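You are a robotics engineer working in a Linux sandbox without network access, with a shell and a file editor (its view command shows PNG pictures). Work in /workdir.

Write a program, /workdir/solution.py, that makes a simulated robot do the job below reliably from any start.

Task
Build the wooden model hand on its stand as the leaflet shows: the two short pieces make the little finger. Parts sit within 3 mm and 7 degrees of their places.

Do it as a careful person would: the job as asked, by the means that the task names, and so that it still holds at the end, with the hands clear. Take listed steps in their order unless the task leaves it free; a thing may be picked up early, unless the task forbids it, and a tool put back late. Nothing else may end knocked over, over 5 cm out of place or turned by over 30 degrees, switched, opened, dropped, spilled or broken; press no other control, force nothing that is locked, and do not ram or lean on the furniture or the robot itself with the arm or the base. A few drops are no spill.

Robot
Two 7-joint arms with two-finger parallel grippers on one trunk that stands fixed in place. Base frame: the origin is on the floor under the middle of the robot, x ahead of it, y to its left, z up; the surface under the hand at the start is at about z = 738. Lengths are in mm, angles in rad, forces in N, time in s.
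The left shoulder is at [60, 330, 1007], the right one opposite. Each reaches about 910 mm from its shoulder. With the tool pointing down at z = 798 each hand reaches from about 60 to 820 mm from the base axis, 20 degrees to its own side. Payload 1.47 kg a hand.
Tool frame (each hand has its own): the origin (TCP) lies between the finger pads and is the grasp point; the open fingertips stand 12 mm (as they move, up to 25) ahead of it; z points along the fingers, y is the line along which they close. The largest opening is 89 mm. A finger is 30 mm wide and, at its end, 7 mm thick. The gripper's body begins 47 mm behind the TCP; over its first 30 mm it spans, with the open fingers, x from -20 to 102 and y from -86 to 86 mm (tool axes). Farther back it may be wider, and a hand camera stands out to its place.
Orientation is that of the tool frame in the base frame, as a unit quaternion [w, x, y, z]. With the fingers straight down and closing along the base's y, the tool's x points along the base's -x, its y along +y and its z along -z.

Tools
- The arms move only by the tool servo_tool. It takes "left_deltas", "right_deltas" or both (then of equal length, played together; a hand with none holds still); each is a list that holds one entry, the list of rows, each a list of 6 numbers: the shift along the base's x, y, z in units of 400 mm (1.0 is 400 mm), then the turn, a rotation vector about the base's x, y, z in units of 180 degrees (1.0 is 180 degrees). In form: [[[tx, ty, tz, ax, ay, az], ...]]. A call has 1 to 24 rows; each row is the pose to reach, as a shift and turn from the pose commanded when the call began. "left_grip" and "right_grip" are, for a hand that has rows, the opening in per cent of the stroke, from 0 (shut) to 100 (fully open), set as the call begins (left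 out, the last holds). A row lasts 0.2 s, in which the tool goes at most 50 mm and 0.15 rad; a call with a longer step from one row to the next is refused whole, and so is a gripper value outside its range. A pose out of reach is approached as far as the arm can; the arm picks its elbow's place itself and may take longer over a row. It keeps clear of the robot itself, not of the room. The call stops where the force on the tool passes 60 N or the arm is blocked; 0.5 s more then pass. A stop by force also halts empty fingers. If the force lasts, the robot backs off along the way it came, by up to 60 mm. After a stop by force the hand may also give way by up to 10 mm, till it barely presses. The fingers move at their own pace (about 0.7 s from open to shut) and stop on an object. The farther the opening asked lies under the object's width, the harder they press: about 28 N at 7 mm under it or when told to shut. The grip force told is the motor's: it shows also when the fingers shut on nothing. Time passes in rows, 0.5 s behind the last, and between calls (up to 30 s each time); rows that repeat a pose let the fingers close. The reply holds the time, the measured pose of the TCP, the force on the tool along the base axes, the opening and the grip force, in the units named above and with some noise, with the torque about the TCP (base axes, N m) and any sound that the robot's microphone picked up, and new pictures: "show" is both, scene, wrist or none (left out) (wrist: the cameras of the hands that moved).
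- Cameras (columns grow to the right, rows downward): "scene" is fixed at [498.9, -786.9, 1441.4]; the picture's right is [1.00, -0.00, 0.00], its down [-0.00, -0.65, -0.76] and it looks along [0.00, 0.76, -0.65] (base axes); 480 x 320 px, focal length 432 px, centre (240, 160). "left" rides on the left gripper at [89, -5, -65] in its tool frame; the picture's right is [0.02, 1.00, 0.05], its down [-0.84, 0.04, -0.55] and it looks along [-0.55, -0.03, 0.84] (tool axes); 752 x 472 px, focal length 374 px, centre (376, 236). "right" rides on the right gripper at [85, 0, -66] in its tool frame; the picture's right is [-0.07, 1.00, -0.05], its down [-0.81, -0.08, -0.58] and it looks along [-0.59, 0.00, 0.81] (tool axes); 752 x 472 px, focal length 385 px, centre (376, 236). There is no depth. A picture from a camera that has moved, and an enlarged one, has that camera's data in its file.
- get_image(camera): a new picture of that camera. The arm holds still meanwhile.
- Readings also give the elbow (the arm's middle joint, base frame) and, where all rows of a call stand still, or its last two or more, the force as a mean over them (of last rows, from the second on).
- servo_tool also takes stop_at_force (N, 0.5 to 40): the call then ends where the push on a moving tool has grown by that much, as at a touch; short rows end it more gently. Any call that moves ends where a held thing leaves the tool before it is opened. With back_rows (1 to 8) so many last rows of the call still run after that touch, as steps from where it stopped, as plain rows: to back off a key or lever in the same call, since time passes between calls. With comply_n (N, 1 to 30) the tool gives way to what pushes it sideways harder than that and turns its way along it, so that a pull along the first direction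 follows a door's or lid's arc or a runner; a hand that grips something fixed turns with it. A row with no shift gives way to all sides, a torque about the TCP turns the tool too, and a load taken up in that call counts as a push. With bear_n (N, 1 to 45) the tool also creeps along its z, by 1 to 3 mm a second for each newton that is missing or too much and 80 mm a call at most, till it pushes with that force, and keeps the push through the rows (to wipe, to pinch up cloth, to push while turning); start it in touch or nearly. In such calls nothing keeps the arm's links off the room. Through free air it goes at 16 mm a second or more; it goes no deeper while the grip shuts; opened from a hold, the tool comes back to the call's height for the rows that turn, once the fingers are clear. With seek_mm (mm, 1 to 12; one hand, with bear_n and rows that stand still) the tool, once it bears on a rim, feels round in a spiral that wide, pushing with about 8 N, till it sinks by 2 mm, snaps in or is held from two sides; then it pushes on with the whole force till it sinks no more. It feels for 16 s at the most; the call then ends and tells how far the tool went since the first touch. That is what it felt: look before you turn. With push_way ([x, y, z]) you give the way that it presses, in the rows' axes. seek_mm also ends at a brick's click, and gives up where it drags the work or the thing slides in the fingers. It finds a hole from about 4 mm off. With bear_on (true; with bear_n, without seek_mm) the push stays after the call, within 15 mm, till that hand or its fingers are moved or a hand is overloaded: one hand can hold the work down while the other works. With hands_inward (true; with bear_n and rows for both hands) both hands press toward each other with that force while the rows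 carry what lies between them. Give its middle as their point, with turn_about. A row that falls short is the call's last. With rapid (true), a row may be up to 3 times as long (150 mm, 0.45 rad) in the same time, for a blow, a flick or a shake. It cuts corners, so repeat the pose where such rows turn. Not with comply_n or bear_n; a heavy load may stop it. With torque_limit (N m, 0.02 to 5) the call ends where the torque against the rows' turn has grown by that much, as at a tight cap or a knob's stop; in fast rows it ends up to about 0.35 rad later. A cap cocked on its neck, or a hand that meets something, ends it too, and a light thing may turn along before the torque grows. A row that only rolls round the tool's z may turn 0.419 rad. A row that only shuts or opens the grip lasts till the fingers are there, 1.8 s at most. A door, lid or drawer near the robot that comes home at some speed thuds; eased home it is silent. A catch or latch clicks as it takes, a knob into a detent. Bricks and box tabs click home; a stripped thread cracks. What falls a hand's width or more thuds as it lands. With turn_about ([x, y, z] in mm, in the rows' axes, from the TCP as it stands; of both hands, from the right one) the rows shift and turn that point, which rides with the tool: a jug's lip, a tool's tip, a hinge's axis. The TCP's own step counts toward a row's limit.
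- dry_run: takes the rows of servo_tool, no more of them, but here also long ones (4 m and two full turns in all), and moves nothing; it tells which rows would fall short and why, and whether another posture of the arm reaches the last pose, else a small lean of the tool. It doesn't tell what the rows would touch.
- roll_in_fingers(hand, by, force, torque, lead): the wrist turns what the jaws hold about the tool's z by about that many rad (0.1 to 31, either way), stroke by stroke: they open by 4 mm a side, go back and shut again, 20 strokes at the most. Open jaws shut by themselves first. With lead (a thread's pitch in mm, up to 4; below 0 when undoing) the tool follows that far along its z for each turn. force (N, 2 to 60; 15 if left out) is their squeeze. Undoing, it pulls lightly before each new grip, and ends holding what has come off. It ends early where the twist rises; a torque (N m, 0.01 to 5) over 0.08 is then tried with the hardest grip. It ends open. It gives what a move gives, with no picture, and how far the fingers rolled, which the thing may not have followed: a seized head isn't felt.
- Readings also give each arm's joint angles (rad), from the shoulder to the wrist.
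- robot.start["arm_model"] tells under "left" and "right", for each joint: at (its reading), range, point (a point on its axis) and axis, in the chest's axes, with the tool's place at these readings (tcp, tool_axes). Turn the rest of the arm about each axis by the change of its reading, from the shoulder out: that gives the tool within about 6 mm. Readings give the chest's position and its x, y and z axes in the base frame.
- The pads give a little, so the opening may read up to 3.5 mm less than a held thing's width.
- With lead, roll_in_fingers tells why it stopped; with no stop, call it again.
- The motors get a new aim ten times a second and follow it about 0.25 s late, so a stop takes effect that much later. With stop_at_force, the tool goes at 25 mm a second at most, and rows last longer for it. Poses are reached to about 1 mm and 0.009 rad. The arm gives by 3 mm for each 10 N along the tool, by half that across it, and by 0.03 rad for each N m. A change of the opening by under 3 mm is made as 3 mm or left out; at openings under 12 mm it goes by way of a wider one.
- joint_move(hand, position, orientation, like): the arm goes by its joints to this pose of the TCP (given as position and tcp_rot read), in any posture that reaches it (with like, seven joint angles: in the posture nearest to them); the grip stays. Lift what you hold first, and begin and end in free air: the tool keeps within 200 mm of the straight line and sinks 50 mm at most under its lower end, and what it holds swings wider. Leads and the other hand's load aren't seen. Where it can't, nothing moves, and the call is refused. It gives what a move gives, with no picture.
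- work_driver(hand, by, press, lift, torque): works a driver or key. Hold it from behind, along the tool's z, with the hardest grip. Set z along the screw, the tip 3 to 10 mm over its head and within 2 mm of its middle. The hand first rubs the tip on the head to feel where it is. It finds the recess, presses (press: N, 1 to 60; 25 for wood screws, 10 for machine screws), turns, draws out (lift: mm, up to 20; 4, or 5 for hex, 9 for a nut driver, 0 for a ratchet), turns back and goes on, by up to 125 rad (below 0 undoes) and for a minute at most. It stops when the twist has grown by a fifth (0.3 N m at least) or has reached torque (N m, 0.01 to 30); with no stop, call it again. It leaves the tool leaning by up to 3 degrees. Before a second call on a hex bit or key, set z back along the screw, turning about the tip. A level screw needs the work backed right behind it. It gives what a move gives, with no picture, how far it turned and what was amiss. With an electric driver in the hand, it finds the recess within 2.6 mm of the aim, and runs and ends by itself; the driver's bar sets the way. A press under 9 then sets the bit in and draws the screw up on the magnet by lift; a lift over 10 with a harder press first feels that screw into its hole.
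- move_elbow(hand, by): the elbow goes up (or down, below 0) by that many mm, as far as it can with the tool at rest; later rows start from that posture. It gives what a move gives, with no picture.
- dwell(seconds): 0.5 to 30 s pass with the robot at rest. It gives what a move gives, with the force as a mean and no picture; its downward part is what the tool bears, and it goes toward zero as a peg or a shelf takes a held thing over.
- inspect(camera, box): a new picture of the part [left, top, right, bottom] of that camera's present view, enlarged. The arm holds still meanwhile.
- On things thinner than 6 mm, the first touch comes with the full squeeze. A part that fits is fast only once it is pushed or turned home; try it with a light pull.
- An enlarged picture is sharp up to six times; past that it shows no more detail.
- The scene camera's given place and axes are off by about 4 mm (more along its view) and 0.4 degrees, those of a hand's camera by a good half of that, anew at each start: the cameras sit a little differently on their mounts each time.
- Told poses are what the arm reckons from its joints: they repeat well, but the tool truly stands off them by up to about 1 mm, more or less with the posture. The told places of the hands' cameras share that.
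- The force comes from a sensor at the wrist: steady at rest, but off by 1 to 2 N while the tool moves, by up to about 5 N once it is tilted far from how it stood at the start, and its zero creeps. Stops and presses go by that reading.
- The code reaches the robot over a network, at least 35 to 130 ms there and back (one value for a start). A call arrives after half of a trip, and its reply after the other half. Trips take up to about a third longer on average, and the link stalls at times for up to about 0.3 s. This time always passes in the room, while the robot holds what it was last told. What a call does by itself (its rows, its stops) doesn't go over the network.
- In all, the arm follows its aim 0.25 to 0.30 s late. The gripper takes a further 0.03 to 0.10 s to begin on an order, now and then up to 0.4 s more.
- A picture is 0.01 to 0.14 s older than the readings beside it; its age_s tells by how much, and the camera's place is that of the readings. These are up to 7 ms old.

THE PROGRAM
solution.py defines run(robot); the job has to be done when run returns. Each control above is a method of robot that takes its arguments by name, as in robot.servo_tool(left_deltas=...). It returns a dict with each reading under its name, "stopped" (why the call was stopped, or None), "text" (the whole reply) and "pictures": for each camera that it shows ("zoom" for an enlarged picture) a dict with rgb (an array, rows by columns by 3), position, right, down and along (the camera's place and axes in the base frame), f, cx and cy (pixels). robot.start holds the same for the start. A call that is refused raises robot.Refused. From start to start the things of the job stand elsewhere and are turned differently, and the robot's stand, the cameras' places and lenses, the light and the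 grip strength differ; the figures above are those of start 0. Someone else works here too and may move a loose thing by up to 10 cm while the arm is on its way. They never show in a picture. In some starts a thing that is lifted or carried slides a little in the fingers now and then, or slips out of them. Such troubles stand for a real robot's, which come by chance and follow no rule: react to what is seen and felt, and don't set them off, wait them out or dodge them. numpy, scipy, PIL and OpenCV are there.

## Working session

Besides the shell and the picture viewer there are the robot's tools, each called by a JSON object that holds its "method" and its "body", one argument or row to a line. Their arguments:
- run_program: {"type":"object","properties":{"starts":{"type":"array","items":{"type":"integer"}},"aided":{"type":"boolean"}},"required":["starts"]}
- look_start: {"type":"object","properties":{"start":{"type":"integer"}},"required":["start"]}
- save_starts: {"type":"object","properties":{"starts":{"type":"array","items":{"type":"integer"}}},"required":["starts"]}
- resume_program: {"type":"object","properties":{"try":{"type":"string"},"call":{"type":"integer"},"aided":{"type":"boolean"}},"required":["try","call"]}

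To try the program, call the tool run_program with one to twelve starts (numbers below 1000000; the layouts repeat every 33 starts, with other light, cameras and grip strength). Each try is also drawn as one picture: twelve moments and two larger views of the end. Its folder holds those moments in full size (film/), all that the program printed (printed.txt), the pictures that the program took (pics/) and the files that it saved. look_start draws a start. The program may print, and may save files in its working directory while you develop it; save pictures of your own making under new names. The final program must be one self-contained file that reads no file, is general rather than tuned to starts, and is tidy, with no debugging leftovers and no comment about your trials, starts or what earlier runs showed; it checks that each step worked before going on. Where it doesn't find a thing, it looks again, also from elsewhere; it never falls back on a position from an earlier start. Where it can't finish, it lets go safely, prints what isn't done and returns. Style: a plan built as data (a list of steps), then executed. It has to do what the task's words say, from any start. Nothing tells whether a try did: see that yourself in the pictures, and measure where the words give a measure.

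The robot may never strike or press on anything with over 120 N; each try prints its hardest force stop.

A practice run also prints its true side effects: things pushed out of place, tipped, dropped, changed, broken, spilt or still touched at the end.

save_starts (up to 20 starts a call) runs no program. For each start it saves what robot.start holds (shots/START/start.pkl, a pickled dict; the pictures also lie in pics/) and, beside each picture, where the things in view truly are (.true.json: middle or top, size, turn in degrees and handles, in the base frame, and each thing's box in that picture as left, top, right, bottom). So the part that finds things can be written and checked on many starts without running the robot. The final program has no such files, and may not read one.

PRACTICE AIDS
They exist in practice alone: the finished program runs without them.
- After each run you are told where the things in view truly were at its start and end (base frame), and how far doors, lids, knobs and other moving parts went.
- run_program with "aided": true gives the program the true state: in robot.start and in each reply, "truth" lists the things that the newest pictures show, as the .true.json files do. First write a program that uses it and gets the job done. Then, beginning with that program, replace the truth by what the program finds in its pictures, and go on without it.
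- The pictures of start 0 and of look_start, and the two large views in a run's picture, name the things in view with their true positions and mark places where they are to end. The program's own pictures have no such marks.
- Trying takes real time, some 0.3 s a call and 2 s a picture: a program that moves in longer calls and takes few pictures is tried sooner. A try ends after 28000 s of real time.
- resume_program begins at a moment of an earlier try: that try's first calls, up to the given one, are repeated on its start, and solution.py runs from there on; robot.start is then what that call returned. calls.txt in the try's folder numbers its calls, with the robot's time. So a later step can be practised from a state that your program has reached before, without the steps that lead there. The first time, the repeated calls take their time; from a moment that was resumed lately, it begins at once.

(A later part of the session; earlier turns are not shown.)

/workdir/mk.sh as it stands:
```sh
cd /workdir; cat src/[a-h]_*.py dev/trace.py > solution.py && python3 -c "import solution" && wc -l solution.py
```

```bash
cd /workdir && sh mk.sh && (python3 dev/sim.py $(seq 0 16) > /tmp/simA.txt 2>&1 & python3 dev/sim.py $(seq 17 32) > /tmp/simB.txt 2>&1; wait); cat /tmp/simA.txt /tmp/simB.txt | cut -c1-220
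```

```text
2124 solution.py
0 ok   13s j26 r0/1.7 r0/0.3 r0/0.3 r0/0.7 r0/0.7 r0/1.6 r20/0.3 r20/0.7 r20/1.0 r0/0.9
1 ok   47s j35 r20p/8.2 r40/0.4 r20/0.5 r0/0.8 r20/1.5 l40/3.6 r20/0.5 l20/1.3 r20/1.6 l0/1.5
2 ok   20s j34 l40/0.8 r20/0.1 r40/0.5 l40/1.8 l20/2.1 l20/2.9 r20/0.5 l40/1.7 l20/1.7 r60/5.6
3 ok   25s j37 r20p/7.3 l40/0.4 l20/0.5 l20/1.2 r20/1.9 l20/6.2 l75_/3.6 r0/1.1 r0/1.2 r40/2.7
4 ok   72s j32 r20/0.7 r0/0.4 r0/0.5 r0/1.1 r40/3.2 r20/3.6 r20/0.3 r0/0.8 r0/1.4 r0/1.2
5 ok   14s j32 l40/0.7 r60/1.0 l40/1.6 l60/2.0 l40/1.9 l20/4.2 r60/1.3 l60/1.8 l40/1.8 l40/2.3
6 ok   36s j30 r60/4.4 l40/1.2 l20/0.2 l20/0.7 l0/1.7 l0/1.5 l0/0.1 l0/0.4 l20/0.9 l0/0.8
7 ok   21s j37 l60/2.9 r40/0.4 l0/0.1 l0/0.8 l20/1.6 l0/2.4 l20/0.1 l0/0.6 l20/1.1 l0/1.7
8 ok   18s j29 r20/1.2 r20/0.6 r40/0.8 r0/1.3 r0/1.5 l20/3.5 r20/0.4 r0/1.5 r0/1.5 r0/1.7
9 ok   36s j34 l60/2.2 l40/0.7 l0/0.3 l20/1.2 l20/2.7 l0/1.4 l0/0.3 l20/1.1 l20/2.4 l60_/4.0>REST l0/0.8
10 ok   29s j33 l40/0.9 r40/0.8 r40/1.1 l0/1.4 l0/1.5 l0/2.7 l20/1.0 l0/1.4 l40/1.7 l0/1.6
11 ok   25s j25 r40/4.8 r20/0.2 r20/0.2 r20/0.8 r0/1.4 r0/3.5 r20/0.1 r20/0.9 r20/1.0 r0/2.0
12 ok   16s j29 r0/0.7 r0/0.4 r0/0.4 r0/0.9 l0/1.3 r0/2.7 l90_/5.1 r0/0.7 r0/0.8 r0/1.1
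13 ok   29s j38 r20/1.0 l20/0.1 l40/0.5 r40/1.7 r20/1.7 r60/4.2 l40/0.4 r40/1.6 r40/1.6 r40/3.1
14 ok   27s j32 r20/0.7 r20/0.1 r0/0.5 r0/1.0 r40/2.1 r0/1.5 r0/0.4 r0/0.8 r0/0.6 r0/0.8
15 ok   35s j37 r20/0.7 r40/0.6 l40/0.5 r0/1.2 r60/4.3 r20/3.3 l20/0.5 r0/1.3 r0/1.2 r0/1.4
16 ok   27s j40 r60/2.8 r20/0.2 l40/0.6 r40/1.9 r40/4.7 l20/5.9 r40/0.3 r40/1.8 l60/2.7 l40/4.9
17 ok   19s j30 r0/0.8 r20/0.2 r0/0.7 l20/2.0 l20/2.4 r0/2.0 r20/0.3 l20/1.5 l20/1.5 r0/1.4
18 ok   63s j29 r20/3.9 r20/0.1 r0/0.9 r0/1.3 r0/1.3 r0/2.5 l40/0.8 r0/1.2 r0/1.3 r20/2.6
19 ok   18s j29 r60p/8.6 r40/0.4 r40/0.6 r0/1.6 r20/2.7 r0/2.7 r20/0.4 r20/2.1 r0/2.2 r0/2.9
20 ok   31s j35 l0/2.2 l40/0.3 r40/0.6 l0/1.3 l40/2.3 l20/4.3 r40/0.6 l0/1.2 l0/1.2 l0/1.6
21 ok   24s j28 l0/1.0 l0/0.1 l0/0.3 l0/1.1 l0/1.6 l20/7.2 l0/0.1 l0/0.7 l20/1.1 l0/1.7
22 ok   13s j33 r40p/7.1 l60/0.7 l20/0.9 l20/1.6 l0/1.4 r20/2.5 r40/1.0 l20/1.3 l20/1.5 l0/1.4
23 ok   11s j26 r60p/7.6 r60/0.8 r20/1.0 r0/1.6 r40/1.6 r0/2.0 r20/1.0 r20/1.4 r40/1.7 r0/1.4
24 ok   50s j27 l40/0.5 l40/0.3 l0/0.9 l0/1.5 l20/2.1 l0/2.5 l0/1.0 l0/1.3 l20/1.7 l20/1.9
25 ok   22s j33 r40/0.9 l40/0.5 l40/0.7 r40/1.9 r40/2.2 r20/4.2 l40/0.5 r40/1.6 r40/1.7 r20/1.9
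26 ok   14s j34 r20/2.0 r60/0.8 r40/1.2 l40/1.6 r40/1.7 l40/3.2 r40/1.0 r40/1.6 l40/1.5 l20/1.7
27 ok   34s j30 l20/2.1 l40/0.5 l0/0.9 l0/1.3 l0/1.3 l0/2.4 r40/0.9 l0/1.1 l40/1.8 l40/2.6
28 ok   22s j31 r20/1.9 r0/0.3 r20/0.5 r20/1.3 r20/3.3 r20/5.9 r40/0.4 r20/1.4 r20/2.3 l75/4.1
29 ok   33s j33 r20/0.7 r40/0.6 r40/0.8 r0/1.2 l40/2.0 l0/3.2 r20/0.4 r0/1.3 r0/1.2 l0/1.6
30 ok   12s j26 r0/0.6 r0/0.3 r0/0.6 r0/1.0 l0/1.5 r0/1.7 r0/0.4 r0/0.6 r0/0.7 r0/1.1
31 ok   9s j28 l60p/8.3 l0/0.3 l20/0.6 l0/0.8 l0/0.8 l0/2.0 l20/0.4 l0/0.7 l0/0.7 l0/1.1
32 ok   12s j28 l40/0.6 r40/0.4 r0/0.9 r0/1.2 r40/1.7 r20/2.9 l40/0.9 r0/1.2 r0/1.2 r0/1.8
```

```bash
cd /workdir && cat src/e_*.py
```

```text
# --------------------------------------------- finding what is on the table

WOOD, MAT, PALE, DARK = range(4)
TABLE_GUESS = 740.0
CELL = 4.0
GRID_LOW = np.array([180.0, -600.0])
GRID_SIZE = (220, 350)
FARTHEST = 950.0
BOARD_HEIGHT = 12.0
LEAFLET_LEAN = np.radians(28)
LEAFLET_DEPTH = 195.0


def homography(view, z):
    """The mapping from the cells of a level plane to the view's pixels."""
    plane = np.array([[0, CELL, GRID_LOW[0]], [CELL, 0, GRID_LOW[1]], [0, 0, z], [0, 0, 1]])
    lens = np.array([[view.f, 0, view.middle[0]], [0, view.f, view.middle[1]], [0, 0, 1]])
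    return lens @ inverse(view.pose)[:3] @ plane


def summed(views, images, z):
    """The sum of the views' images, laid on the cells of a level plane."""
    flags = cv2.INTER_LINEAR | cv2.WARP_INVERSE_MAP
    return sum(cv2.warpPerspective(image, homography(view, z), GRID_SIZE[::-1], flags=flags)
               for view, image in zip(views, images))


def shares(views, stuffs, z):
    """For each cell of a level plane, the share of the views that show each stuff there."""
    counts = summed(views, stuffs, z)
    seen = counts.sum(2, keepdims=True)
    return counts / np.maximum(seen, 1) * (seen > 2.5)


def table_height(views, guess):
    """The height at which the views agree best on where the mat shows."""
    stuffs = [view.stuffs() for view in views]
    heights = guess + np.arange(-36, 37, 2.0)
    mats = [shares(views, stuffs, z)[..., MAT] for z in heights]
    return heights[np.argmax([np.sum(np.square(np.gradient(mat))) for mat in mats])]


def places_of(cells):
    return GRID_LOW + CELL * np.asarray(cells)


def cells_at(image, places):
    return ndimage.map_coordinates(image, ((places - GRID_LOW) / CELL).T, order=0)


Leaflet = namedtuple("Leaflet", "middle back right half")
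Guess = namedtuple("Guess", "likeness kind poses")


def longest_edge(points, ways):
    """The longest straight run among border points that face the same way."""
    line = max(((np.abs((points - p) @ w) < 6) & (ways @ w > 0.95) for p, w in zip(points, ways)), key=np.sum)
    edge, back = points[line], unit(ways[line].mean(0))
    along = np.linalg.svd(edge - edge.mean(0), full_matrices=False)[2][0]
    back = unit(back - (back @ along) * along)
    right = back[::-1] * [1, -1]
    stations = np.sort((edge - edge.mean(0)) @ right)
    run = max(np.split(stations, np.flatnonzero(np.diff(stations) > 130) + 1), key=len)
    return Leaflet(edge.mean(0) + right * (run[0] + run[-1]) / 2, back, right, np.ptp(run) / 2 + 15)


def peaks(image, blur, count):
    """The places of an image's highest peaks."""
    image = ndimage.gaussian_filter(image, blur / CELL)
    tops = np.argwhere((image == ndimage.maximum_filter(image, 5)) & (image > 0.02 * image.max()))
    return places_of(tops[np.argsort(-image[tuple(tops.T)])[:count]])


def spins(count):
    return [turn(2 * np.pi * k / count * Z) for k in range(count)]


def freedom(part):
    """How far a part that rests on the table may shift and turn, in its own axes."""
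    vertical = np.abs(part.pose[2, :3]) > 0.7
    rocking = 0.1 if part.kind == "palm" and not vertical[2] else 1e-4
    return np.r_[np.where(vertical, 1.0, 20), np.where(vertical, 0.5, rocking)]


def lying_poses(kind, scale, count):
    """The poses of a part that lies on the origin, pointing so many ways."""
    tilt, sides = (0.03, (1,)) if kind in PIECES else (0.1, (1, -1))
    return [spin @ shift(0.94 * RADIUS[kind] * scale * Z) @ turn(side * (np.pi / 2 + tilt) * X)
            @ shift(-HEIGHT[kind] * scale / 2 * Z) for spin in spins(count) for side in sides]


def merit(part):
    return part.merit


class Survey:
    """What a set of whole pictures from several sides shows on the table."""

    def __init__(self, views, table):
        self.views, self.table = views, table
        self.optics = views[0].optics
        stuffs = [view.stuffs() for view in views]
        self.ground = shares(views, stuffs, table)
        self.raised = shares(views, stuffs, table + BOARD_HEIGHT)
        self.plain = self.raised[..., PALE] + self.raised[..., DARK]
        mat = ndimage.binary_opening(self.ground[..., MAT] > 0.4, iterations=2)
        top = np.zeros(GRID_SIZE, np.uint8)
        if mat.any():
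            cv2.fillConvexPoly(top, cv2.convexHull(np.int32(np.argwhere(mat)[:, ::-1])), 1)
        self.inland = ndimage.binary_erosion(top, iterations=8)
        self.leaflets = self.find_leaflets()
        self.top = ndimage.binary_dilation(top, iterations=7) & ~self.under_leaflets()
        self.top[int((FARTHEST - GRID_LOW[0]) / CELL):] = False
        self.boards = ndimage.binary_opening((self.plain > 0.6) & (self.raised[..., MAT] < 0.15), iterations=2)
        self.wood = self.carve(stuffs, ndimage.binary_erosion(top))
        self.parts = []

    def carve(self, stuffs, mat):
        """How likely each cell above the table is to hold wood: no view may show anything else there.

        The table's rim and the floor are wooden too, so near them it should also show in front of the mat.
        What glares in front of the bare mat may be wood.
        """
        bare = mat & ~ndimage.binary_dilation(ndimage.binary_erosion(self.boards, iterations=5), iterations=9)
        votes = []
        for view, stuff in zip(self.views, stuffs):
            on_mat, on_bare = (cv2.warpPerspective(np.float32(mask), homography(view, self.table), view.hidden.shape[::-1])
                               for mask in (mat, bare))
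            other = (1.6 * stuff[..., MAT] + 0.8 * (stuff[..., PALE] + stuff[..., DARK])) * (1 - view.glare * on_bare)
            votes.append(np.dstack([cv2.erode(other, None), stuff[..., WOOD] * on_mat, stuff.sum(2)]))
        layers = (cv2.split(summed(self.views, votes, self.table + height)) for height in np.arange(0, 245, CELL))
        return np.dstack([np.exp(-against) * np.minimum(0.3 + 0.5 * proof + self.inland, 1) * (seen > 2.5)
                          for against, proof, seen in layers])

    def find_leaflets(self):
        """The lower edges of the kit's leaflet and of one that stands to its right."""
        mat = self.ground[..., MAT]
        pale = ndimage.gaussian_filter(self.ground[..., PALE] - mat, 1.0)
        slope = np.dstack(np.gradient(pale))
        border = (np.linalg.norm(slope, axis=2) > 0.15) & (np.abs(pale) < 0.4)
        points, ways = places_of(np.argwhere(border)), unit(slope[border])
        likely = np.sum(ways * unit(points), 1) > 0.25
        likely &= (cells_at(mat, points - 10 * ways) > 0.6) & (cells_at(pale, points + 10 * ways) > 0.4)
        for depth in (60, 100, 135):
            likely &= cells_at(mat, points + depth * ways) < 0.5
        leaflets = []
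        while len(leaflets) < 2 and likely.sum() > 20:
            leaflet = longest_edge(points[likely], ways[likely])
            if leaflet.half < 45:
                break
            leaflets.append(leaflet)
            likely &= (ways @ leaflet.back > 0.8) & ((points - leaflet.middle) @ leaflet.right > leaflet.half)
        return leaflets

    def under_leaflets(self):
        places = places_of(np.dstack(np.indices(GRID_SIZE)))
        under = np.zeros(GRID_SIZE, bool)
        for middle, back, right, half in self.leaflets:
            under |= ((places - middle) @ back > 0) & (np.abs((places - middle) @ right) < half)
        return under

    def wood_at(self, points):
        cells = (points - np.r_[GRID_LOW, self.table]) / CELL
        return ndimage.map_coordinates(self.wood, np.moveaxis(cells, -1, 0), order=0)

    def likeness(self, kind, poses):
        """How much more wood there is inside the part than around it, at each pose."""
        inside, around = (
            self.wood_at(probes[kind] * self.optics.scale @ poses[:, :3, :3].transpose(0, 2, 1)
                         + poses[:, None, :3, 3]).mean(1) for probes in (INSIDE, AROUND))
        return inside - around

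    def guess(self, kind, place, levels, rests):
        """The likeliest of some ways in which a part may rest near a place."""
        upright_piece = kind in PIECES and len(rests) == 1
        offsets = lattice([-2, -2], [2, 2], 1) * (2.5 if upright_piece else 6)
        spots = [shift([*place + offset, self.table + level]) for offset in offsets for level in levels]
        poses = (np.array(spots)[:, None] @ np.array(rests)).reshape(-1, 4, 4)
        likeness = self.likeness(kind, poses)
        pose = poses[likeness.argmax()]
        if upright_piece:
            return Guess(likeness.max(), kind, [shift([*pose[:2, 3], self.table + level]) for level in levels])
        reverse = nudged(pose, 0 * Z, np.pi * Z, Part(kind, pose).middle(self.optics.scale))
        return Guess(likeness.max(), kind, [pose, reverse])

    def guesses(self, kinds, place, levels):
        """What may stand or lie near a place."""
        for kind in sorted(set(kinds)):
            lying = np.array_split(lying_poses(kind, self.optics.scale, 24), 8)[:4 * (kind != "stand")]
            for rests in (spins(1 if kind in PIECES else 24), *lying):
                yield self.guess(kind, place, levels, rests)

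    def levels_at(self, place):
        """The heights above the table on which a piece may rest: its own, and that of the board."""
        row, column = np.int32((place - GRID_LOW) / CELL)
        below = self.plain[max(row - 4, 0):row + 5, max(column - 4, 0):column + 5]
        return [0, BOARD_HEIGHT * self.optics.scale][:1 + (below.mean() > 0.25)]

    def match(self, kind, poses, views=None, built=()):
        """The part at that one of the poses which fits the pictures best."""
        tries = [Part(kind, pose, built) for pose in poses]
        near = [part for part in self.parts if distance(part.pose, poses[0]) < 160]
        for part in tries:
            fit([part], views or self.views, freedom(part), (8, 6, 4, 3, 2, 1.5) if views else (7, 5, 3, 2, 2), near)
            part.merit = part.support + 0.5 * self.likeness(kind, part.pose[None])[0]
        return max(tries, key=merit)

    def accept(self, part):
        """Notes a part as found and takes its wood out of the search."""
        self.parts.append(part)
        skin = carry(part.pose, SKIN[part.kind] * self.optics.scale)
        cells = np.round((skin - np.r_[GRID_LOW, self.table]) / CELL).astype(int)
        low = np.maximum(cells.min(0) - 4, 0)
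        block = self.wood[tuple(slice(a, b) for a, b in zip(low, cells.max(0) + 5))]
        mask = np.zeros(block.shape, bool)
        mask[tuple(np.clip(cells - low, 0, np.array(block.shape) - 1).T)] = True
        block[ndimage.binary_fill_holes(ndimage.binary_dilation(mask))] = 0

    def confirmed(self, part):
        """The part fitted once more, provided that it fits well."""
        part = self.match(part.kind, [part.pose], built=part.built)
        if part.support < SEEN or part.merit < 0.55:
            raise Setback(f"the {part.kind} is not in sight")
        return part

    def likeliest(self, kind, column):
        """The best match for the stand or the palm among the bulks in a map of wood."""
        places = peaks((column - ndimage.gaussian_filter(column, 40 / CELL)) * self.top, 12, 12)
        guesses = sorted((guess for place in places for guess in self.guesses([kind], place, [0])),
                         key=lambda guess: -guess.likeness - 0.15 * guess.poses[0][2, 2])
        poses = [pose for guess in guesses[:7] if guess.likeness > 0.1 for pose in guess.poses]
        if not poses:
            raise Setback(f"the {kind} is not in sight")
        return self.match(kind, poses)

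    def likeliest_stand(self):
        """The best match where wood stands in the middle of a plain ring."""
        ring = np.abs(np.hypot(*np.indices((25, 25)) - 12) * CELL - 40) < 6
        ringed = ndimage.percentile_filter(self.plain, 30, footprint=ring)
        return self.likeliest("stand", self.wood[..., 2:16].mean(2) * ringed)

    def find_palm(self):
        """The loose palm. Lying, it is nearly round, so then it is tried in every direction."""
        palm = self.likeliest("palm", self.wood[..., 2:16].mean(2))
        if not palm.upright:
            centre = INSIDE["palm"].mean(0) * self.optics.scale
            guesses = (self.guess("palm", (carry(palm.pose, centre) - carry(rest, centre))[:2], [0], [rest])
                       for rest in lying_poses("palm", self.optics.scale, 24))
            palm = self.match("palm", [guess.poses[0] for guess in guesses])
        return self.confirmed(palm)

    def find_hand(self, stand, built):
        """The palm on the stand, with these pieces built onto it, or None if the stand is bare."""
        wrist = stand.seat(PLAN[0], self.optics.scale)
        if self.wood_at(carry(wrist, lattice([-4, -4, 30], [4, 4, 58], 4))).mean() < 0.4:
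            return None
        inside = Part("palm", np.eye(4), built).points(INSIDE, self.optics.scale)
        poses = sorted((wrist @ spin for spin in spins(48)), key=lambda pose: -self.wood_at(carry(pose, inside)).mean())
        return self.confirmed(self.match("palm", poses[:6], built=built))

    def find_pieces(self, wanted, near_views, former, mistakes):
        """Accepts as many of the wanted pieces as can be made out; doubtful ones are seen from close by.

        A piece counts for more where the former survey had it, and for less where a mistake was made.
        """
        scale, wanted, found = self.optics.scale, list(wanted), []

        def overlap(a, b):
            return np.linalg.norm((a.middle(scale) - b.middle(scale))[:2]) < 13

        def rated(part):
            part.merit += 0.25 * any(part.kind == old.kind and distance(part.pose, old.pose) < 4 for old in former)
            part.merit -= 0.1 * sum(overlap(part, old) * (1 + (part.kind == old.kind)) for old in mistakes)
            return part

        def readings(place, share, least, views=None):
            guesses = list(self.guesses(wanted, place, self.levels_at(place)))
            enough = max([least] + [share * guess.likeness for guess in guesses])
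            return [rated(self.match(kind, poses, views)) for likeness, kind, poses in guesses if likeness > enough]

        def take(parts):
            for part in sorted(parts, key=merit, reverse=True):
                if part.kind in wanted and not any(overlap(part, other) for other in found):
                    self.accept(part)
                    wanted.remove(part.kind)
                    found.append(part)

        column = self.wood[..., 2:12].mean(2) + self.wood[..., 2:4].mean(2) / 2
        places = peaks((column - ndimage.grey_opening(column, 9)) * self.top, 4, 36)
        tries = [rated(self.match(old.kind, [old.pose])) for old in former if old.kind in wanted]
        tries += [part for place in places for part in readings(place, 0.8, 0.5)]
        take(part for part in tries if part.merit > 1.15)
        places = [place for place in places if all(np.linalg.norm(part.middle(scale)[:2] - place) > 13 for part in found)]
        tries += [part for place in places for part in readings(place, 0.5, 0.05)]
        visited, limit = [], len(wanted) + 3
        for part in sorted(tries, key=lambda part: -part.merit - part.support - part.evidence / 150):
            if wanted and len(visited) < limit and not any(overlap(part, other) for other in found + visited):
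                visited.append(part)
                views = near_views(part.middle(scale))
                seen = [self.match(part.kind, [part.pose], views), *readings(part.middle(scale)[:2], 0.4, 0.05, views)]
                take(part for part in seen if part.support > SURE)
        mistakes += [part for part in visited if not any(overlap(part, other) for other in found)]
        return found

    def space_around(self, parts):
        """How far each cell of the table lies from the nearest of these parts."""
        free = np.ones(GRID_SIZE, bool)
        free[0, 0] = False
        for part in parts:
            cells = np.int32((part.points(SKIN, self.optics.scale)[:, :2] - GRID_LOW) / CELL + 0.5)
            free[tuple(np.clip(cells, 0, np.array(GRID_SIZE) - 1).T)] = False
        return ndimage.distance_transform_edt(free) * CELL

    def board_pegs(self):
        """The cells in which a peg may stand on a board: there, the pictures have a dark spot."""
        spots = [cv2.morphologyEx(np.log(view.light + 20), cv2.MORPH_BLACKHAT, np.ones((11, 11))) > 0.15
                 for view in self.views]
        votes = [np.float32((spot - 0.25) * (view.hidden == 0)) for view, spot in zip(self.views, spots)]
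        pegs = summed(self.views, votes, self.table + 14.5) > 0
        pegs &= ndimage.binary_erosion(ndimage.binary_fill_holes(self.boards), iterations=3)
        return ndimage.binary_dilation(pegs & (self.space_around(part for part in self.parts if not part.upright) > 6))

    def clutter(self):
        """Points, each with a radius, on all that is no part of the kit."""
        places = places_of(np.dstack(np.indices(GRID_SIZE)))
        open_top = self.inland & ~self.under_leaflets() & (self.space_around(self.parts) > 14)
        pegs = self.board_pegs()
        boards = (self.boards | pegs) & self.top
        heights = np.where(pegs, 17.5, 10.5) * self.optics.scale
        clouds = [padded(np.c_[places[boards], self.table + heights[boards]], 2.0)]
        wood = ndimage.maximum_filter(self.wood, (1, 1, 3))[..., 4:] > 0.45
        heights = CELL * (3 + np.cumprod(wood, 2).sum(2)) * open_top
        heights[heights > 80] += 40
        for height in np.arange(14, heights.max(), 6.0):
            clouds.append(padded(np.insert(places[heights > height], 2, self.table + height, 1), 4.0))
        return np.vstack([*clouds, self.backdrop()])

    def backdrop(self):
        """Points, each with a radius, on the leaflets and on the wall behind them."""
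        clouds = [np.zeros((0, 4))]
        for middle, back, right, half in self.leaflets:
            up = np.arange(0, 286, 15.0)
            front, radius = up * np.tan(LEAFLET_LEAN) + 6, 13 + 0.05 * up
            lines = [(share, front) for share in np.linspace(-1, 1, int(half / 7))]
            lines += itertools.product((-1, 1), np.linspace(front, LEAFLET_DEPTH, 14)[1:])
            for share, depth in lines:
                line = middle + np.outer(share * (half - radius), right) + np.outer(depth, back)
                clouds.append(padded(np.c_[line, self.table + up], radius))
        for middle, back, right, _ in self.leaflets[:1]:
            across, up = lattice([-800, 0], [800, 800], 60).T
            clouds.append(padded(np.c_[middle + np.outer(across, right) + 235 * back, self.table + up], 45.0))
        return np.vstack(clouds)

    def free_spots(self):
        """Places on the bare mat, the handiest first."""
        bare = (self.ground[..., MAT] > 0.5) & ~self.under_leaflets()
        space = np.minimum(ndimage.distance_transform_edt(bare) * CELL, 80)
        places = places_of(np.dstack(np.indices(GRID_SIZE)))
        worth = np.where(space > 40, space - 0.2 * np.linalg.norm(places - [480, 0], axis=2), -np.inf)
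        spots = []
        while len(spots) < 7 and np.isfinite(worth.max()):
            spots.append(places.reshape(-1, 2)[worth.argmax()])
            worth[np.linalg.norm(places - spots[-1], axis=2) < 90] = -np.inf
        return [np.r_[spot, self.table] for spot in spots]
```

{"method": "run_program", "body": {
  "starts": [286,287,289,290,291,292,293,294,295,296]
}}

```text
start 286: the program ran to its end; ended at 703 s after 530 calls; force stops 0; side effects: none; picture: runs/022_start286/film.png
truly, at the start (base frame, mm): wrist stand middle [650.0, 63.0, 776.0], turned -8.0 degrees; wooden palm middle [783.0, -6.0, 794.0], turned 106.0 degrees; long finger joint middle [468.0, -23.0, 768.0], turned -123.0 degrees; long fingertip middle [531.0, -38.0, 769.0], turned 70.0 degrees; long finger joint middle [509.0, 62.0, 768.0], turned 51.0 degrees; long fingertip middle [600.0, -99.0, 769.0], turned -128.0 degrees; long finger joint middle [407.0, -3.0, 768.0], turned -65.0 degrees; long fingertip middle [680.0, -64.0, 769.0], turned 135.0 degrees; short finger joint middle [653.0, -115.0, 762.0], turned -81.0 degrees; short fingertip middle [387.0, 91.0, 762.0], turned -44.0 degrees; thick thumb middle [539.0, -108.0, 773.0], turned 59.0 degrees; peep sight middle [764.0, -301.0, 767.0], turned -6.0 degrees; grooved post middle [866.0, -234.0, 826.0], turned -3.0 degrees; grooved post middle [869.0, -172.0, 826.0], turned -3.0 degrees; peg board middle [497.0, 205.0, 753.0], turned -50.0 degrees; post holder middle [869.0, -172.0, 754.0], turned -3.0 degrees
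truly, at the end (base frame, mm): wrist stand middle [634.0, 105.0, 776.0], turned -11.0 degrees; wooden palm middle [642.0, 104.0, 842.0], turned 169.0 degrees; long finger joint middle [622.0, 108.0, 901.0], turned -88.0 degrees; long fingertip middle [645.0, 104.0, 943.0], turned 104.0 degrees; long finger joint middle [668.0, 99.0, 900.0], turned 39.0 degrees; long fingertip middle [668.0, 99.0, 938.0], turned -123.0 degrees; long finger joint middle [645.0, 103.0, 905.0], turned -31.0 degrees; long fingertip middle [622.0, 107.0, 939.0], turned 154.0 degrees; short finger joint middle [600.0, 112.0, 888.0], turned -63.0 degrees; short fingertip middle [600.0, 111.0, 913.0], turned -25.0 degrees; thick thumb middle [704.0, 92.0, 854.0], turned 55.0 degrees; door lever middle [569.0, 782.0, 1024.0], turned to -0.0 degrees (shut 0.0, open 40.0); light switch rocker middle [832.0, 463.0, 1196.0], turned to 7.0 degrees (shut -7.0, open 7.0); peg board middle [497.0, 205.0, 753.0], turned -50.0 degrees
truly, parts that move: light switch rocker turns from -7 (shut) to 7 (open) degrees: 7 at the start, 7 to 7 on the way, 7 at the end; door lever turns from 0 (shut) to 40 (open) degrees: -0 at the start, -0 to -0 on the way, -0 at the end

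start 287: the program ran to its end; ended at 487 s after 358 calls; force stops 0; side effects: none; picture: runs/022_start287/film.png
truly, at the start (base frame, mm): wrist stand middle [666.0, -207.0, 770.0], turned -170.0 degrees; wooden palm middle [817.0, -24.0, 787.0], turned 126.0 degrees; long finger joint middle [320.0, 114.0, 762.0], turned 88.0 degrees; long fingertip middle [514.0, 257.0, 763.0], turned 106.0 degrees; long finger joint middle [671.0, 81.0, 762.0], turned 101.0 degrees; long fingertip middle [414.0, 40.0, 775.0], turned 128.0 degrees; long finger joint middle [316.0, 58.0, 762.0], turned -11.0 degrees; long fingertip middle [451.0, 149.0, 775.0], turned -166.0 degrees; short finger joint middle [566.0, -110.0, 756.0], turned -158.0 degrees; short fingertip middle [493.0, -68.0, 756.0], turned -88.0 degrees; thick thumb middle [465.0, -9.0, 767.0], turned -77.0 degrees; peg board middle [451.0, 143.0, 747.0], turned -43.0 degrees
truly, at the end (base frame, mm): wrist stand middle [666.0, -207.0, 770.0], turned -170.0 degrees; wooden palm middle [674.0, -205.0, 834.0], turned -170.0 degrees; long finger joint middle [677.0, -205.0, 895.0], turned 97.0 degrees; long fingertip middle [655.0, -208.0, 928.0], turned 70.0 degrees; long finger joint middle [655.0, -208.0, 891.0], turned 81.0 degrees; long fingertip middle [699.0, -201.0, 927.0], turned 116.0 degrees; long finger joint middle [699.0, -201.0, 890.0], turned -47.0 degrees; long fingertip middle [677.0, -205.0, 932.0], turned 159.0 degrees; short finger joint middle [633.0, -212.0, 878.0], turned -178.0 degrees; short fingertip middle [633.0, -212.0, 902.0], turned -109.0 degrees; thick thumb middle [734.0, -195.0, 845.0], turned -140.0 degrees
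truly, parts that move: door lever turns from 0 (shut) to 40 (open) degrees: -0 at the start, -0 to -0 on the way, -0 at the end

start 289: the program ran to its end; ended at 483 s after 361 calls; force stops 0; side effects: none; picture: runs/022_start289/film.png
truly, at the start (base frame, mm): wrist stand middle [700.0, 2.0, 763.0], turned -120.0 degrees; wooden palm middle [578.0, -174.0, 780.0], turned 121.0 degrees; long finger joint middle [540.0, 4.0, 756.0], turned 6.0 degrees; long fingertip middle [786.0, -91.0, 757.0], turned -149.0 degrees; long finger joint middle [562.0, 208.0, 756.0], turned 21.0 degrees; long fingertip middle [564.0, -87.0, 757.0], turned -35.0 degrees; long finger joint middle [403.0, -11.0, 756.0], turned 131.0 degrees; long fingertip middle [458.0, -52.0, 757.0], turned -69.0 degrees; short finger joint middle [609.0, 229.0, 750.0], turned -25.0 degrees; short fingertip middle [578.0, -14.0, 751.0], turned 85.0 degrees; thick thumb middle [674.0, -167.0, 760.0], turned 114.0 degrees; peg board middle [544.0, 91.0, 742.0], turned -56.0 degrees
truly, at the end (base frame, mm): wrist stand middle [700.0, 2.0, 763.0], turned -120.0 degrees; wooden palm middle [704.0, 8.0, 825.0], turned -119.0 degrees; long finger joint middle [695.0, -7.0, 880.0], turned -8.0 degrees; long fingertip middle [695.0, -7.0, 915.0], turned -103.0 degrees; long finger joint middle [716.0, 30.0, 879.0], turned -54.0 degrees; long fingertip middle [705.0, 12.0, 919.0], turned -5.0 degrees; long finger joint middle [705.0, 12.0, 884.0], turned 117.0 degrees; long fingertip middle [716.0, 30.0, 914.0], turned -83.0 degrees; short finger joint middle [684.0, -26.0, 868.0], turned 7.0 degrees; short fingertip middle [685.0, -26.0, 891.0], turned 115.0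 degrees; thick thumb middle [732.0, 59.0, 836.0], turned 120.0 degrees; door lever middle [735.0, 688.0, 1013.0], turned to -0.0 degrees (shut 0.0, open 40.0); peep sight middle [711.0, -450.0, 755.0], turned -67.0 degrees; grooved post middle [785.0, -375.0, 815.0], turned -50.0 degrees
truly, parts that move: door lever turns from 0 (shut) to 40 (open) degrees: -0 at the start, -0 to -0 on the way, -0 at the end; light switch rocker turns from -7 (shut) to 7 (open) degrees: 7 at the start, 7 to 7 on the way, 7 at the end

start 290: the program ran to its end; ended at 666 s after 472 calls; force stops 0; side effects: none; picture: runs/022_start290/film.png
truly, at the start (base frame, mm): wrist stand middle [700.0, -47.0, 783.0], turned 154.0 degrees; wooden palm middle [719.0, -201.0, 801.0], turned -74.0 degrees; long finger joint middle [593.0, 114.0, 788.0], turned -91.0 degrees; long fingertip middle [519.0, 163.0, 776.0], turned -13.0 degrees; long finger joint middle [710.0, 79.0, 775.0], turned 13.0 degrees; long fingertip middle [517.0, 112.0, 789.0], turned 83.0 degrees; long finger joint middle [523.0, -137.0, 775.0], turned -160.0 degrees; long fingertip middle [510.0, -84.0, 776.0], turned -97.0 degrees; short finger joint middle [767.0, 20.0, 768.0], turned -89.0 degrees; short fingertip middle [435.0, 18.0, 782.0], turned -19.0 degrees; thick thumb middle [657.0, -173.0, 779.0], turned 112.0 degrees; peg board middle [532.0, 58.0, 760.0], turned -59.0 degrees
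truly, at the end (base frame, mm): wrist stand middle [700.0, -47.0, 783.0], turned 154.0 degrees; wooden palm middle [707.0, -50.0, 850.0], turned 154.0 degrees; long finger joint middle [689.0, -42.0, 909.0], turned -162.0 degrees; long fingertip middle [731.0, -62.0, 947.0], turned -39.0 degrees; long finger joint middle [732.0, -62.0, 908.0], turned -15.0 degrees; long fingertip middle [711.0, -52.0, 953.0], turned 64.0 degrees; long finger joint middle [711.0, -52.0, 914.0], turned 113.0 degrees; long fingertip middle [689.0, -42.0, 948.0], turned -77.0 degrees; short finger joint middle [668.0, -32.0, 896.0], turned -85.0 degrees; short fingertip middle [668.0, -32.0, 922.0], turned -1.0 degrees; thick thumb middle [764.0, -78.0, 862.0], turned 96.0 degrees; door lever middle [684.0, 673.0, 1030.0], turned to -0.0 degrees (shut 0.0, open 40.0)
truly, parts that move: door lever turns from 0 (shut) to 40 (open) degrees: -0 at the start, -0 to -0 on the way, -0 at the end; light switch rocker turns from -7 (shut) to 7 (open) degrees: 7 at the start, 7 to 7 on the way, 7 at the end

start 291: the program ran to its end; ended at 471 s after 346 calls; force stops 0; side effects: none; picture: runs/022_start291/film.png
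truly, at the start (base frame, mm): wrist stand middle [575.0, 240.0, 780.0], turned -40.0 degrees; wooden palm middle [720.0, 61.0, 797.0], turned -125.0 degrees; long finger joint middle [405.0, 447.0, 773.0], turned 17.0 degrees; long fingertip middle [682.0, 152.0, 774.0], turned -162.0 degrees; long finger joint middle [470.0, 172.0, 773.0], turned -49.0 degrees; long fingertip middle [330.0, 231.0, 774.0], turned -103.0 degrees; long finger joint middle [387.0, 249.0, 785.0], turned 156.0 degrees; long fingertip middle [614.0, 68.0, 774.0], turned -58.0 degrees; short finger joint middle [538.0, 350.0, 767.0], turned 87.0 degrees; short fingertip middle [303.0, 279.0, 767.0], turned -167.0 degrees; thick thumb middle [485.0, 139.0, 777.0], turned -24.0 degrees; peg board middle [434.0, 327.0, 758.0], turned -32.0 degrees; light switch rocker middle [690.0, 701.0, 1201.0], turned to 7.0 degrees (shut -7.0, open 7.0)
truly, at the end (base frame, mm): wrist stand middle [575.0, 240.0, 780.0], turned -40.0 degrees; wooden palm middle [581.0, 235.0, 845.0], turned 139.0 degrees; long finger joint middle [584.0, 232.0, 905.0], turned -39.0 degrees; long fingertip middle [567.0, 248.0, 938.0], turned 111.0 degrees; long finger joint middle [601.0, 218.0, 900.0], turned -75.0 degrees; long fingertip middle [583.0, 232.0, 942.0], turned -128.0 degrees; long finger joint middle [567.0, 247.0, 901.0], turned 130.0 degrees; long fingertip middle [601.0, 218.0, 937.0], turned 96.0 degrees; short finger joint middle [550.0, 262.0, 889.0], turned -104.0 degrees; short fingertip middle [550.0, 262.0, 913.0], turned -103.0 degrees; thick thumb middle [627.0, 195.0, 856.0], turned 31.0 degrees; light switch rocker middle [690.0, 701.0, 1201.0], turned to 7.0 degrees (shut -7.0,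 open 7.0); peg board middle [434.0, 327.0, 758.0], turned -32.0 degrees; leaflet middle [743.0, 462.0, 883.0], turned -29.0 degrees
truly, parts that move: light switch rocker turns from -7 (shut) to 7 (open) degrees: 7 at the start, 7 to 7 on the way, 7 at the end; door lever turns from 0 (shut) to 40 (open) degrees: -0 at the start, -0 to -0 on the way, -0 at the end

start 292: the program ran to its end; ended at 579 s after 374 calls; force stops 0; side effects: none; picture: runs/022_start292/film.png
truly, at the start (base frame, mm): wrist stand middle [716.0, -100.0, 771.0], turned 77.0 degrees; wooden palm middle [717.0, -372.0, 787.0], turned 86.0 degrees; long finger joint middle [624.0, -279.0, 764.0], turned -159.0 degrees; long fingertip middle [572.0, -101.0, 765.0], turned 139.0 degrees; long finger joint middle [444.0, -84.0, 764.0], turned -21.0 degrees; long fingertip middle [598.0, 174.0, 765.0], turned -6.0 degrees; long finger joint middle [745.0, -214.0, 764.0], turned -126.0 degrees; long fingertip middle [628.0, 117.0, 765.0], turned 24.0 degrees; short finger joint middle [693.0, -308.0, 758.0], turned 174.0 degrees; short fingertip middle [501.0, -72.0, 770.0], turned -165.0 degrees; thick thumb middle [584.0, -187.0, 768.0], turned 51.0 degrees; peg board middle [539.0, 15.0, 750.0], turned -52.0 degrees
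truly, at the end (base frame, mm): wrist stand middle [716.0, -100.0, 771.0], turned 77.0 degrees; wooden palm middle [717.0, -93.0, 831.0], turned -103.0 degrees; long finger joint middle [714.0, -111.0, 884.0], turned -82.0 degrees; long fingertip middle [718.0, -90.0, 923.0], turned -174.0 degrees; long finger joint middle [723.0, -69.0, 883.0], turned -38.0 degrees; long fingertip middle [723.0, -69.0, 918.0], turned -49.0 degrees; long finger joint middle [718.0, -90.0, 888.0], turned -65.0 degrees; long fingertip middle [714.0, -110.0, 919.0], turned 57.0 degrees; short finger joint middle [709.0, -131.0, 873.0], turned -110.0 degrees; short fingertip middle [709.0, -130.0, 896.0], turned -118.0 degrees; thick thumb middle [730.0, -36.0, 842.0], turned 33.0 degrees; door lever middle [650.0, 640.0, 1022.0], turned to -0.0 degrees (shut 0.0, open 40.0); door middle [453.0, 851.0, 1000.0], turned to 0.0 degrees (shut 0.0, open 100.0)
truly, parts that move: door lever turns from 0 (shut) to 40 (open) degrees: -0 at the start, -0 to -0 on the way, -0 at the end; light switch rocker turns from -7 (shut) to 7 (open) degrees: 7 at the start, 7 to 7 on the way, 7 at the end; door turns from 0 (shut) to 100 (open) degrees: 0 at the start, 0 to 0 on the way, 0 at the end

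start 293: the program ran to its end; ended at 699 s after 467 calls; force stops 0; side effects: none; picture: runs/022_start293/film.png
truly, at the start (base frame, mm): wrist stand middle [586.0, 7.0, 775.0], turned 141.0 degrees; wooden palm middle [717.0, -214.0, 791.0], turned -159.0 degrees; long finger joint middle [684.0, -9.0, 768.0], turned -91.0 degrees; long fingertip middle [455.0, -45.0, 769.0], turned -165.0 degrees; long finger joint middle [615.0, -101.0, 768.0], turned 30.0 degrees; long fingertip middle [549.0, -96.0, 769.0], turned -32.0 degrees; long finger joint middle [569.0, -131.0, 768.0], turned -49.0 degrees; long fingertip middle [331.0, 130.0, 769.0], turned -150.0 degrees; short finger joint middle [566.0, 245.0, 774.0], turned -56.0 degrees; short fingertip middle [522.0, 258.0, 774.0], turned -133.0 degrees; thick thumb middle [823.0, -83.0, 772.0], turned -177.0 degrees; peg board middle [516.0, 228.0, 754.0], turned -49.0 degrees
truly, at the end (base frame, mm): wrist stand middle [586.0, 6.0, 775.0], turned 140.0 degrees; wooden palm middle [591.0, 2.0, 835.0], turned 139.0 degrees; long finger joint middle [578.0, 13.0, 887.0], turned -56.0 degrees; long fingertip middle [609.0, -14.0, 921.0], turned 180.0 degrees; long finger joint middle [609.0, -14.0, 886.0], turned 109.0 degrees; long fingertip middle [594.0, 0.0, 925.0], turned 106.0 degrees; long finger joint middle [593.0, 0.0, 891.0], turned 105.0 degrees; long fingertip middle [578.0, 13.0, 922.0], turned -71.0 degrees; short finger joint middle [562.0, 27.0, 876.0], turned -52.0 degrees; short fingertip middle [563.0, 27.0, 898.0], turned -159.0 degrees; thick thumb middle [634.0, -36.0, 845.0], turned -126.0 degrees; door lever middle [494.0, 746.0, 1026.0], turned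 to -0.0 degrees (shut 0.0, open 40.0); peg board middle [516.0, 228.0, 754.0], turned -49.0 degrees
truly, parts that move: door lever turns from 0 (shut) to 40 (open) degrees: -0 at the start, -0 to -0 on the way, -0 at the end; light switch rocker turns from -7 (shut) to 7 (open) degrees: 7 at the start, 7 to 7 on the way, 7 at the end

start 294: the program ran to its end; ended at 533 s after 345 calls; force stops 0; side effects: none; picture: runs/022_start294/film.png
truly, at the start (base frame, mm): wrist stand middle [534.0, -98.0, 767.0], turned -75.0 degrees; wooden palm middle [527.0, -229.0, 784.0], turned 29.0 degrees; long finger joint middle [577.0, 98.0, 772.0], turned -45.0 degrees; long fingertip middle [351.0, 195.0, 761.0], turned -39.0 degrees; long finger joint middle [445.0, 131.0, 772.0], turned 124.0 degrees; long fingertip middle [351.0, 115.0, 761.0], turned -72.0 degrees; long finger joint middle [453.0, 173.0, 772.0], turned 167.0 degrees; long fingertip middle [479.0, 53.0, 761.0], turned 15.0 degrees; short finger joint middle [351.0, -188.0, 754.0], turned 107.0 degrees; thick thumb middle [400.0, -182.0, 764.0], turned 96.0 degrees; peg board middle [488.0, 132.0, 746.0], turned -83.0 degrees; grooved post middle [465.0, -390.0, 819.0], turned -95.0 degrees; grooved post middle [527.0, -396.0, 819.0], turned -95.0 degrees; post holder middle [527.0, -396.0, 747.0], turned -95.0 degrees; sight stem middle [588.0, -401.0, 768.0], turned -95.0 degrees; leaflet middle [752.0, 2.0, 867.0], turned -77.0 degrees
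truly, at the end (base frame, mm): wrist stand middle [534.0, -98.0, 767.0], turned -75.0 degrees; wooden palm middle [537.0, -106.0, 829.0], turned 106.0 degrees; long finger joint middle [544.0, -130.0, 882.0], turned 15.0 degrees; long fingertip middle [544.0, -130.0, 917.0], turned 6.0 degrees; long finger joint middle [532.0, -88.0, 883.0], turned -177.0 degrees; long fingertip middle [538.0, -109.0, 922.0], turned -11.0 degrees; long finger joint middle [538.0, -109.0, 887.0], turned -148.0 degrees; long fingertip middle [531.0, -89.0, 918.0], turned 76.0 degrees; short finger joint middle [526.0, -68.0, 871.0], turned -88.0 degrees; short fingertip middle [526.0, -68.0, 894.0], turned 1.0 degrees; thick thumb middle [553.0, -162.0, 840.0], turned 179.0 degrees; grooved post middle [465.0, -390.0, 819.0], turned -95.0 degrees; grooved post middle [527.0, -396.0, 819.0], turned -95.0 degrees; peep sight middle [356.0, -486.0, 759.0], turned -74.0 degrees; post holder middle [527.0, -396.0, 747.0], turned -95.0 degrees; sight stem middle [588.0, -401.0, 768.0], turned -95.0 degrees
truly, parts that move: light switch rocker turns from -7 (shut) to 7 (open) degrees: 7 at the start, 7 to 7 on the way, 7 at the end

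start 295: the program ran to its end; ended at 483 s after 365 calls; force stops 0; side effects: none; picture: runs/022_start295/film.png
truly, at the start (base frame, mm): wrist stand middle [367.0, 166.0, 770.0], turned -137.0 degrees; wooden palm middle [858.0, 142.0, 788.0], turned 53.0 degrees; long finger joint middle [697.0, 255.0, 762.0], turned 57.0 degrees; long fingertip middle [550.0, 89.0, 763.0], turned -6.0 degrees; long finger joint middle [514.0, 167.0, 762.0], turned 58.0 degrees; long fingertip middle [420.0, 382.0, 763.0], turned -74.0 degrees; long finger joint middle [536.0, 224.0, 762.0], turned -44.0 degrees; long fingertip middle [734.0, 200.0, 763.0], turned 122.0 degrees; short finger joint middle [511.0, 477.0, 756.0], turned -115.0 degrees; short fingertip middle [643.0, 63.0, 757.0], turned 82.0 degrees; thick thumb middle [542.0, 329.0, 780.0], turned -154.0 degrees; door lever middle [437.0, 919.0, 1018.0], turned to -0.0 degrees (shut 0.0, open 40.0); peg board middle [470.0, 324.0, 747.0], turned -32.0 degrees; light switch rocker middle [754.0, 655.0, 1190.0], turned to 7.0 degrees (shut -7.0, open 7.0)
truly, at the end (base frame, mm): wrist stand middle [367.0, 166.0, 770.0], turned -137.0 degrees; wooden palm middle [373.0, 171.0, 837.0], turned -136.0 degrees; long finger joint middle [393.0, 190.0, 895.0], turned -80.0 degrees; long fingertip middle [359.0, 157.0, 934.0], turned -121.0 degrees; long finger joint middle [359.0, 157.0, 896.0], turned -62.0 degrees; long fingertip middle [375.0, 173.0, 938.0], turned 134.0 degrees; long finger joint middle [375.0, 174.0, 900.0], turned -155.0 degrees; long fingertip middle [393.0, 190.0, 933.0], turned 44.0 degrees; short finger joint middle [342.0, 141.0, 883.0], turned 49.0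 degrees; short fingertip middle [343.0, 141.0, 908.0], turned -26.0 degrees; thick thumb middle [419.0, 215.0, 849.0], turned -124.0 degrees; peg board middle [470.0, 324.0, 747.0], turned -32.0 degrees; light switch rocker middle [754.0, 655.0, 1190.0], turned to 7.0 degrees (shut -7.0, open 7.0)
truly, parts that move: door lever turns from 0 (shut) to 40 (open) degrees: -0 at the start, -0 to -0 on the way, -0 at the end; light switch rocker turns from -7 (shut) to 7 (open) degrees: 7 at the start, 7 to 7 on the way, 7 at the end

start 296: the program ran to its end; ended at 774 s after 521 calls; force stops 0; side effects: none; picture: runs/022_start296/film.png
truly, at the start (base frame, mm): wrist stand middle [591.0, -113.0, 771.0], turned -160.0 degrees; wooden palm middle [368.0, -216.0, 787.0], turned 93.0 degrees; long finger joint middle [443.0, -43.0, 763.0], turned 119.0 degrees; long fingertip middle [545.0, 34.0, 776.0], turned 161.0 degrees; long finger joint middle [419.0, 126.0, 763.0], turned 151.0 degrees; long fingertip middle [503.0, 89.0, 776.0], turned -170.0 degrees; long finger joint middle [605.0, 173.0, 763.0], turned -94.0 degrees; long fingertip middle [378.0, -99.0, 764.0], turned 32.0 degrees; short finger joint middle [540.0, 187.0, 757.0], turned 8.0 degrees; short fingertip middle [584.0, 54.0, 770.0], turned 124.0 degrees; thick thumb middle [578.0, -249.0, 768.0], turned 54.0 degrees; grooved post middle [450.0, -341.0, 823.0], turned -156.0 degrees; grooved post middle [475.0, -397.0, 823.0], turned -156.0 degrees; post holder middle [475.0, -397.0, 751.0], turned -156.0 degrees; sight stem middle [501.0, -454.0, 772.0], turned -156.0 degrees; leaflet middle [811.0, -159.0, 867.0], turned -115.0 degrees
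truly, at the end (base frame, mm): wrist stand middle [591.0, -113.0, 771.0], turned -160.0 degrees; wooden palm middle [598.0, -110.0, 832.0], turned -160.0 degrees; long finger joint middle [601.0, -109.0, 890.0], turned 111.0 degrees; long fingertip middle [621.0, -102.0, 921.0], turned 96.0 degrees; long finger joint middle [621.0, -102.0, 885.0], turned 123.0 degrees; long fingertip middle [601.0, -109.0, 926.0], turned 165.0 degrees; long finger joint middle [580.0, -116.0, 886.0], turned -166.0 degrees; long fingertip middle [581.0, -117.0, 922.0], turned 22.0 degrees; short finger joint middle [561.0, -124.0, 874.0], turned -18.0 degrees; short fingertip middle [561.0, -124.0, 898.0], turned 114.0 degrees; thick thumb middle [653.0, -91.0, 843.0], turned 70.0 degrees; grooved post middle [475.0, -397.0, 823.0], turned -156.0 degrees; grooved post middle [450.0, -341.0, 823.0], turned -156.0 degrees; sight stem middle [501.0, -454.0, 772.0], turned -156.0 degrees; post holder middle [475.0, -397.0, 751.0], turned -156.0 degrees; peep sight middle [335.0, -377.0, 763.0], turned -60.0 degrees
```

```bash
cd /workdir && python3 dev/sum.py 022 2>&1 | cut -c1-260 | head -120
```

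```text
== 022_start286 [530 t703 c236] END The hand is built. | surveys 2 merit 1.32 id 0.65@298 pick 0.86@301 held 0.56@316 base 0.34@76 sits 0.56@401 rests 0 watch 34
     palm: the stand is no longer where it was
     [367 t495 c165]   STOP servo_tool 9 stopped in row 9 (left hand): force
     [368 t513 c165]   SEEK
== 022_start287 [357 t487 c105] END The hand is built. | surveys 1 merit 1.16 id 0.86@63 pick 0.84@66 held 0.66@346 base 0.76@132 sits 0.77@176 rests 0 watch 2
     [69 t142 c56]   REFUSED joint_move was refused: it found no way there; nothing moved right [805.7, -28.5, 1136.8] [0.806, 0.658, -
== 022_start289 [360 t483 c94] END The hand is built. | surveys 1 merit 1.27 id 0.62@153 pick 0.68@62 held 0.72@221 base 0.76@109 sits 0.72@354 rests 0 watch 1
     [215 t312 c75]   REFUSED joint_move was refused: it found no way there; nothing moved right [594.2, 220.2, 842.5] [1.307, 1.021, -
== 022_start290 [471 t666 c137] END The hand is built. | surveys 2 merit 1.22 id 0.84@61 pick 0.82@354 held 0.62@260 base 0.81@276 sits 0.18@343 rests 0 watch 9
     [156 t239 c55]   REFUSED joint_move was refused: it found no way there; nothing moved right [513.2, -151.2, 867.5] [0.216, 0.045, 
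     [271 t387 c85]   STOP servo_tool 9 stopped in row 9 (right hand): force
     [272 t404 c85]   SEEK
     [289 t423 c96]   STOP servo_tool 9 stopped in row 10 (right hand): force
     [290 t440 c96]   SEEK
     [310 t464 c105]   STOP servo_tool 4 stopped in row 16 (right hand): force
     index finger's tip: the long tip does not go onto its place in this grip
== 022_start291 [346 t471 c92] END The hand is built. | surveys 1 merit 1.28 id 0.79@145 pick 0.86@58 held 0.70@159 base 0.82@270 sits 0.81@312 rests 0 watch 1
== 022_start292 [374 t578 c114] END The hand is built. | surveys 1 merit 1.32 id 0.83@88 pick 0.68@91 held 0.62@231 base 0.75@102 sits 0.62@203 rests 0 watch 5
     [140 t247 c66]   STOP servo_tool 9 stopped in row 10 (left hand): force
     [141 t265 c66]   SEEK
== 022_start293 [467 t699 c187] END The hand is built. | surveys 2 merit 1.08 id 0.90@94 pick 0.80@244 held 0.74@454 base 0.83@225 sits 0.09@338 rests 0 watch 4
     [114 t217 c92]   STOP servo_tool 9 stopped in row 8 (right hand): force
     [115 t232 c92]   STOP servo_tool None stopped in row 2 (right hand): it sank and bears again, or is held from two sides; the comma
     [115 t232 c92]   SEEK
     [116 t234 c92]   STOP servo_tool 12 stopped in row 5 (right hand): force
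     [135 t258 c105]   STOP servo_tool 9 stopped in row 7 (right hand): force
     [136 t264 c105]   STOP servo_tool None stopped in row 2 (right hand): it sank and bears again, or is held from two sides; the comm
     [136 t264 c105]   SEEK
     [306 t463 c129]   STOP joint_move None stopped (right hand): the held thing left the tool; the commanded pose is now the measured 
     [306 t463 c129]   SOUND heard: thud
     ... 10 index finger's tip: the long tip is no longer in the fingers
== 022_start294 [345 t533 c96] END The hand is built. | surveys 1 merit 1.28 id 0.79@89 pick 0.64@61 held 0.59@66 base 0.61@215 sits 0.57@144 rests 0 watch 8
== 022_start295 [365 t483 c83] END The hand is built. | surveys 1 merit 1.22 id 0.79@277 pick 0.83@122 held 0.61@133 base 0.77@72 sits 0.64@237 rests 0 watch 5
== 022_start296 [521 t774 c172] END The hand is built. | surveys 3 merit 1.31 id 0.91@58 pick 0.82@292 held 0.16@213 base 0.73@354 sits 0.01@396 rests 0 watch 11
     [218 t335 c86]   STOP servo_tool 4 stopped in row 16 (right hand): force
     ring finger's joint: the long joint does not go onto its place in this grip
     [348 t536 c136]   STOP servo_tool 9 stopped in row 10 (left hand): force
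     [349 t547 c136]   STOP servo_tool None stopped in row 2 (left hand): it sank and bears again, or is held from two sides; the comma
     [349 t547 c136]   SEEK
     [362 t572 c144]   STOP servo_tool 4 stopped in row 16 (left hand): force
     index finger's tip: the long tip does not go onto its place in this grip
```

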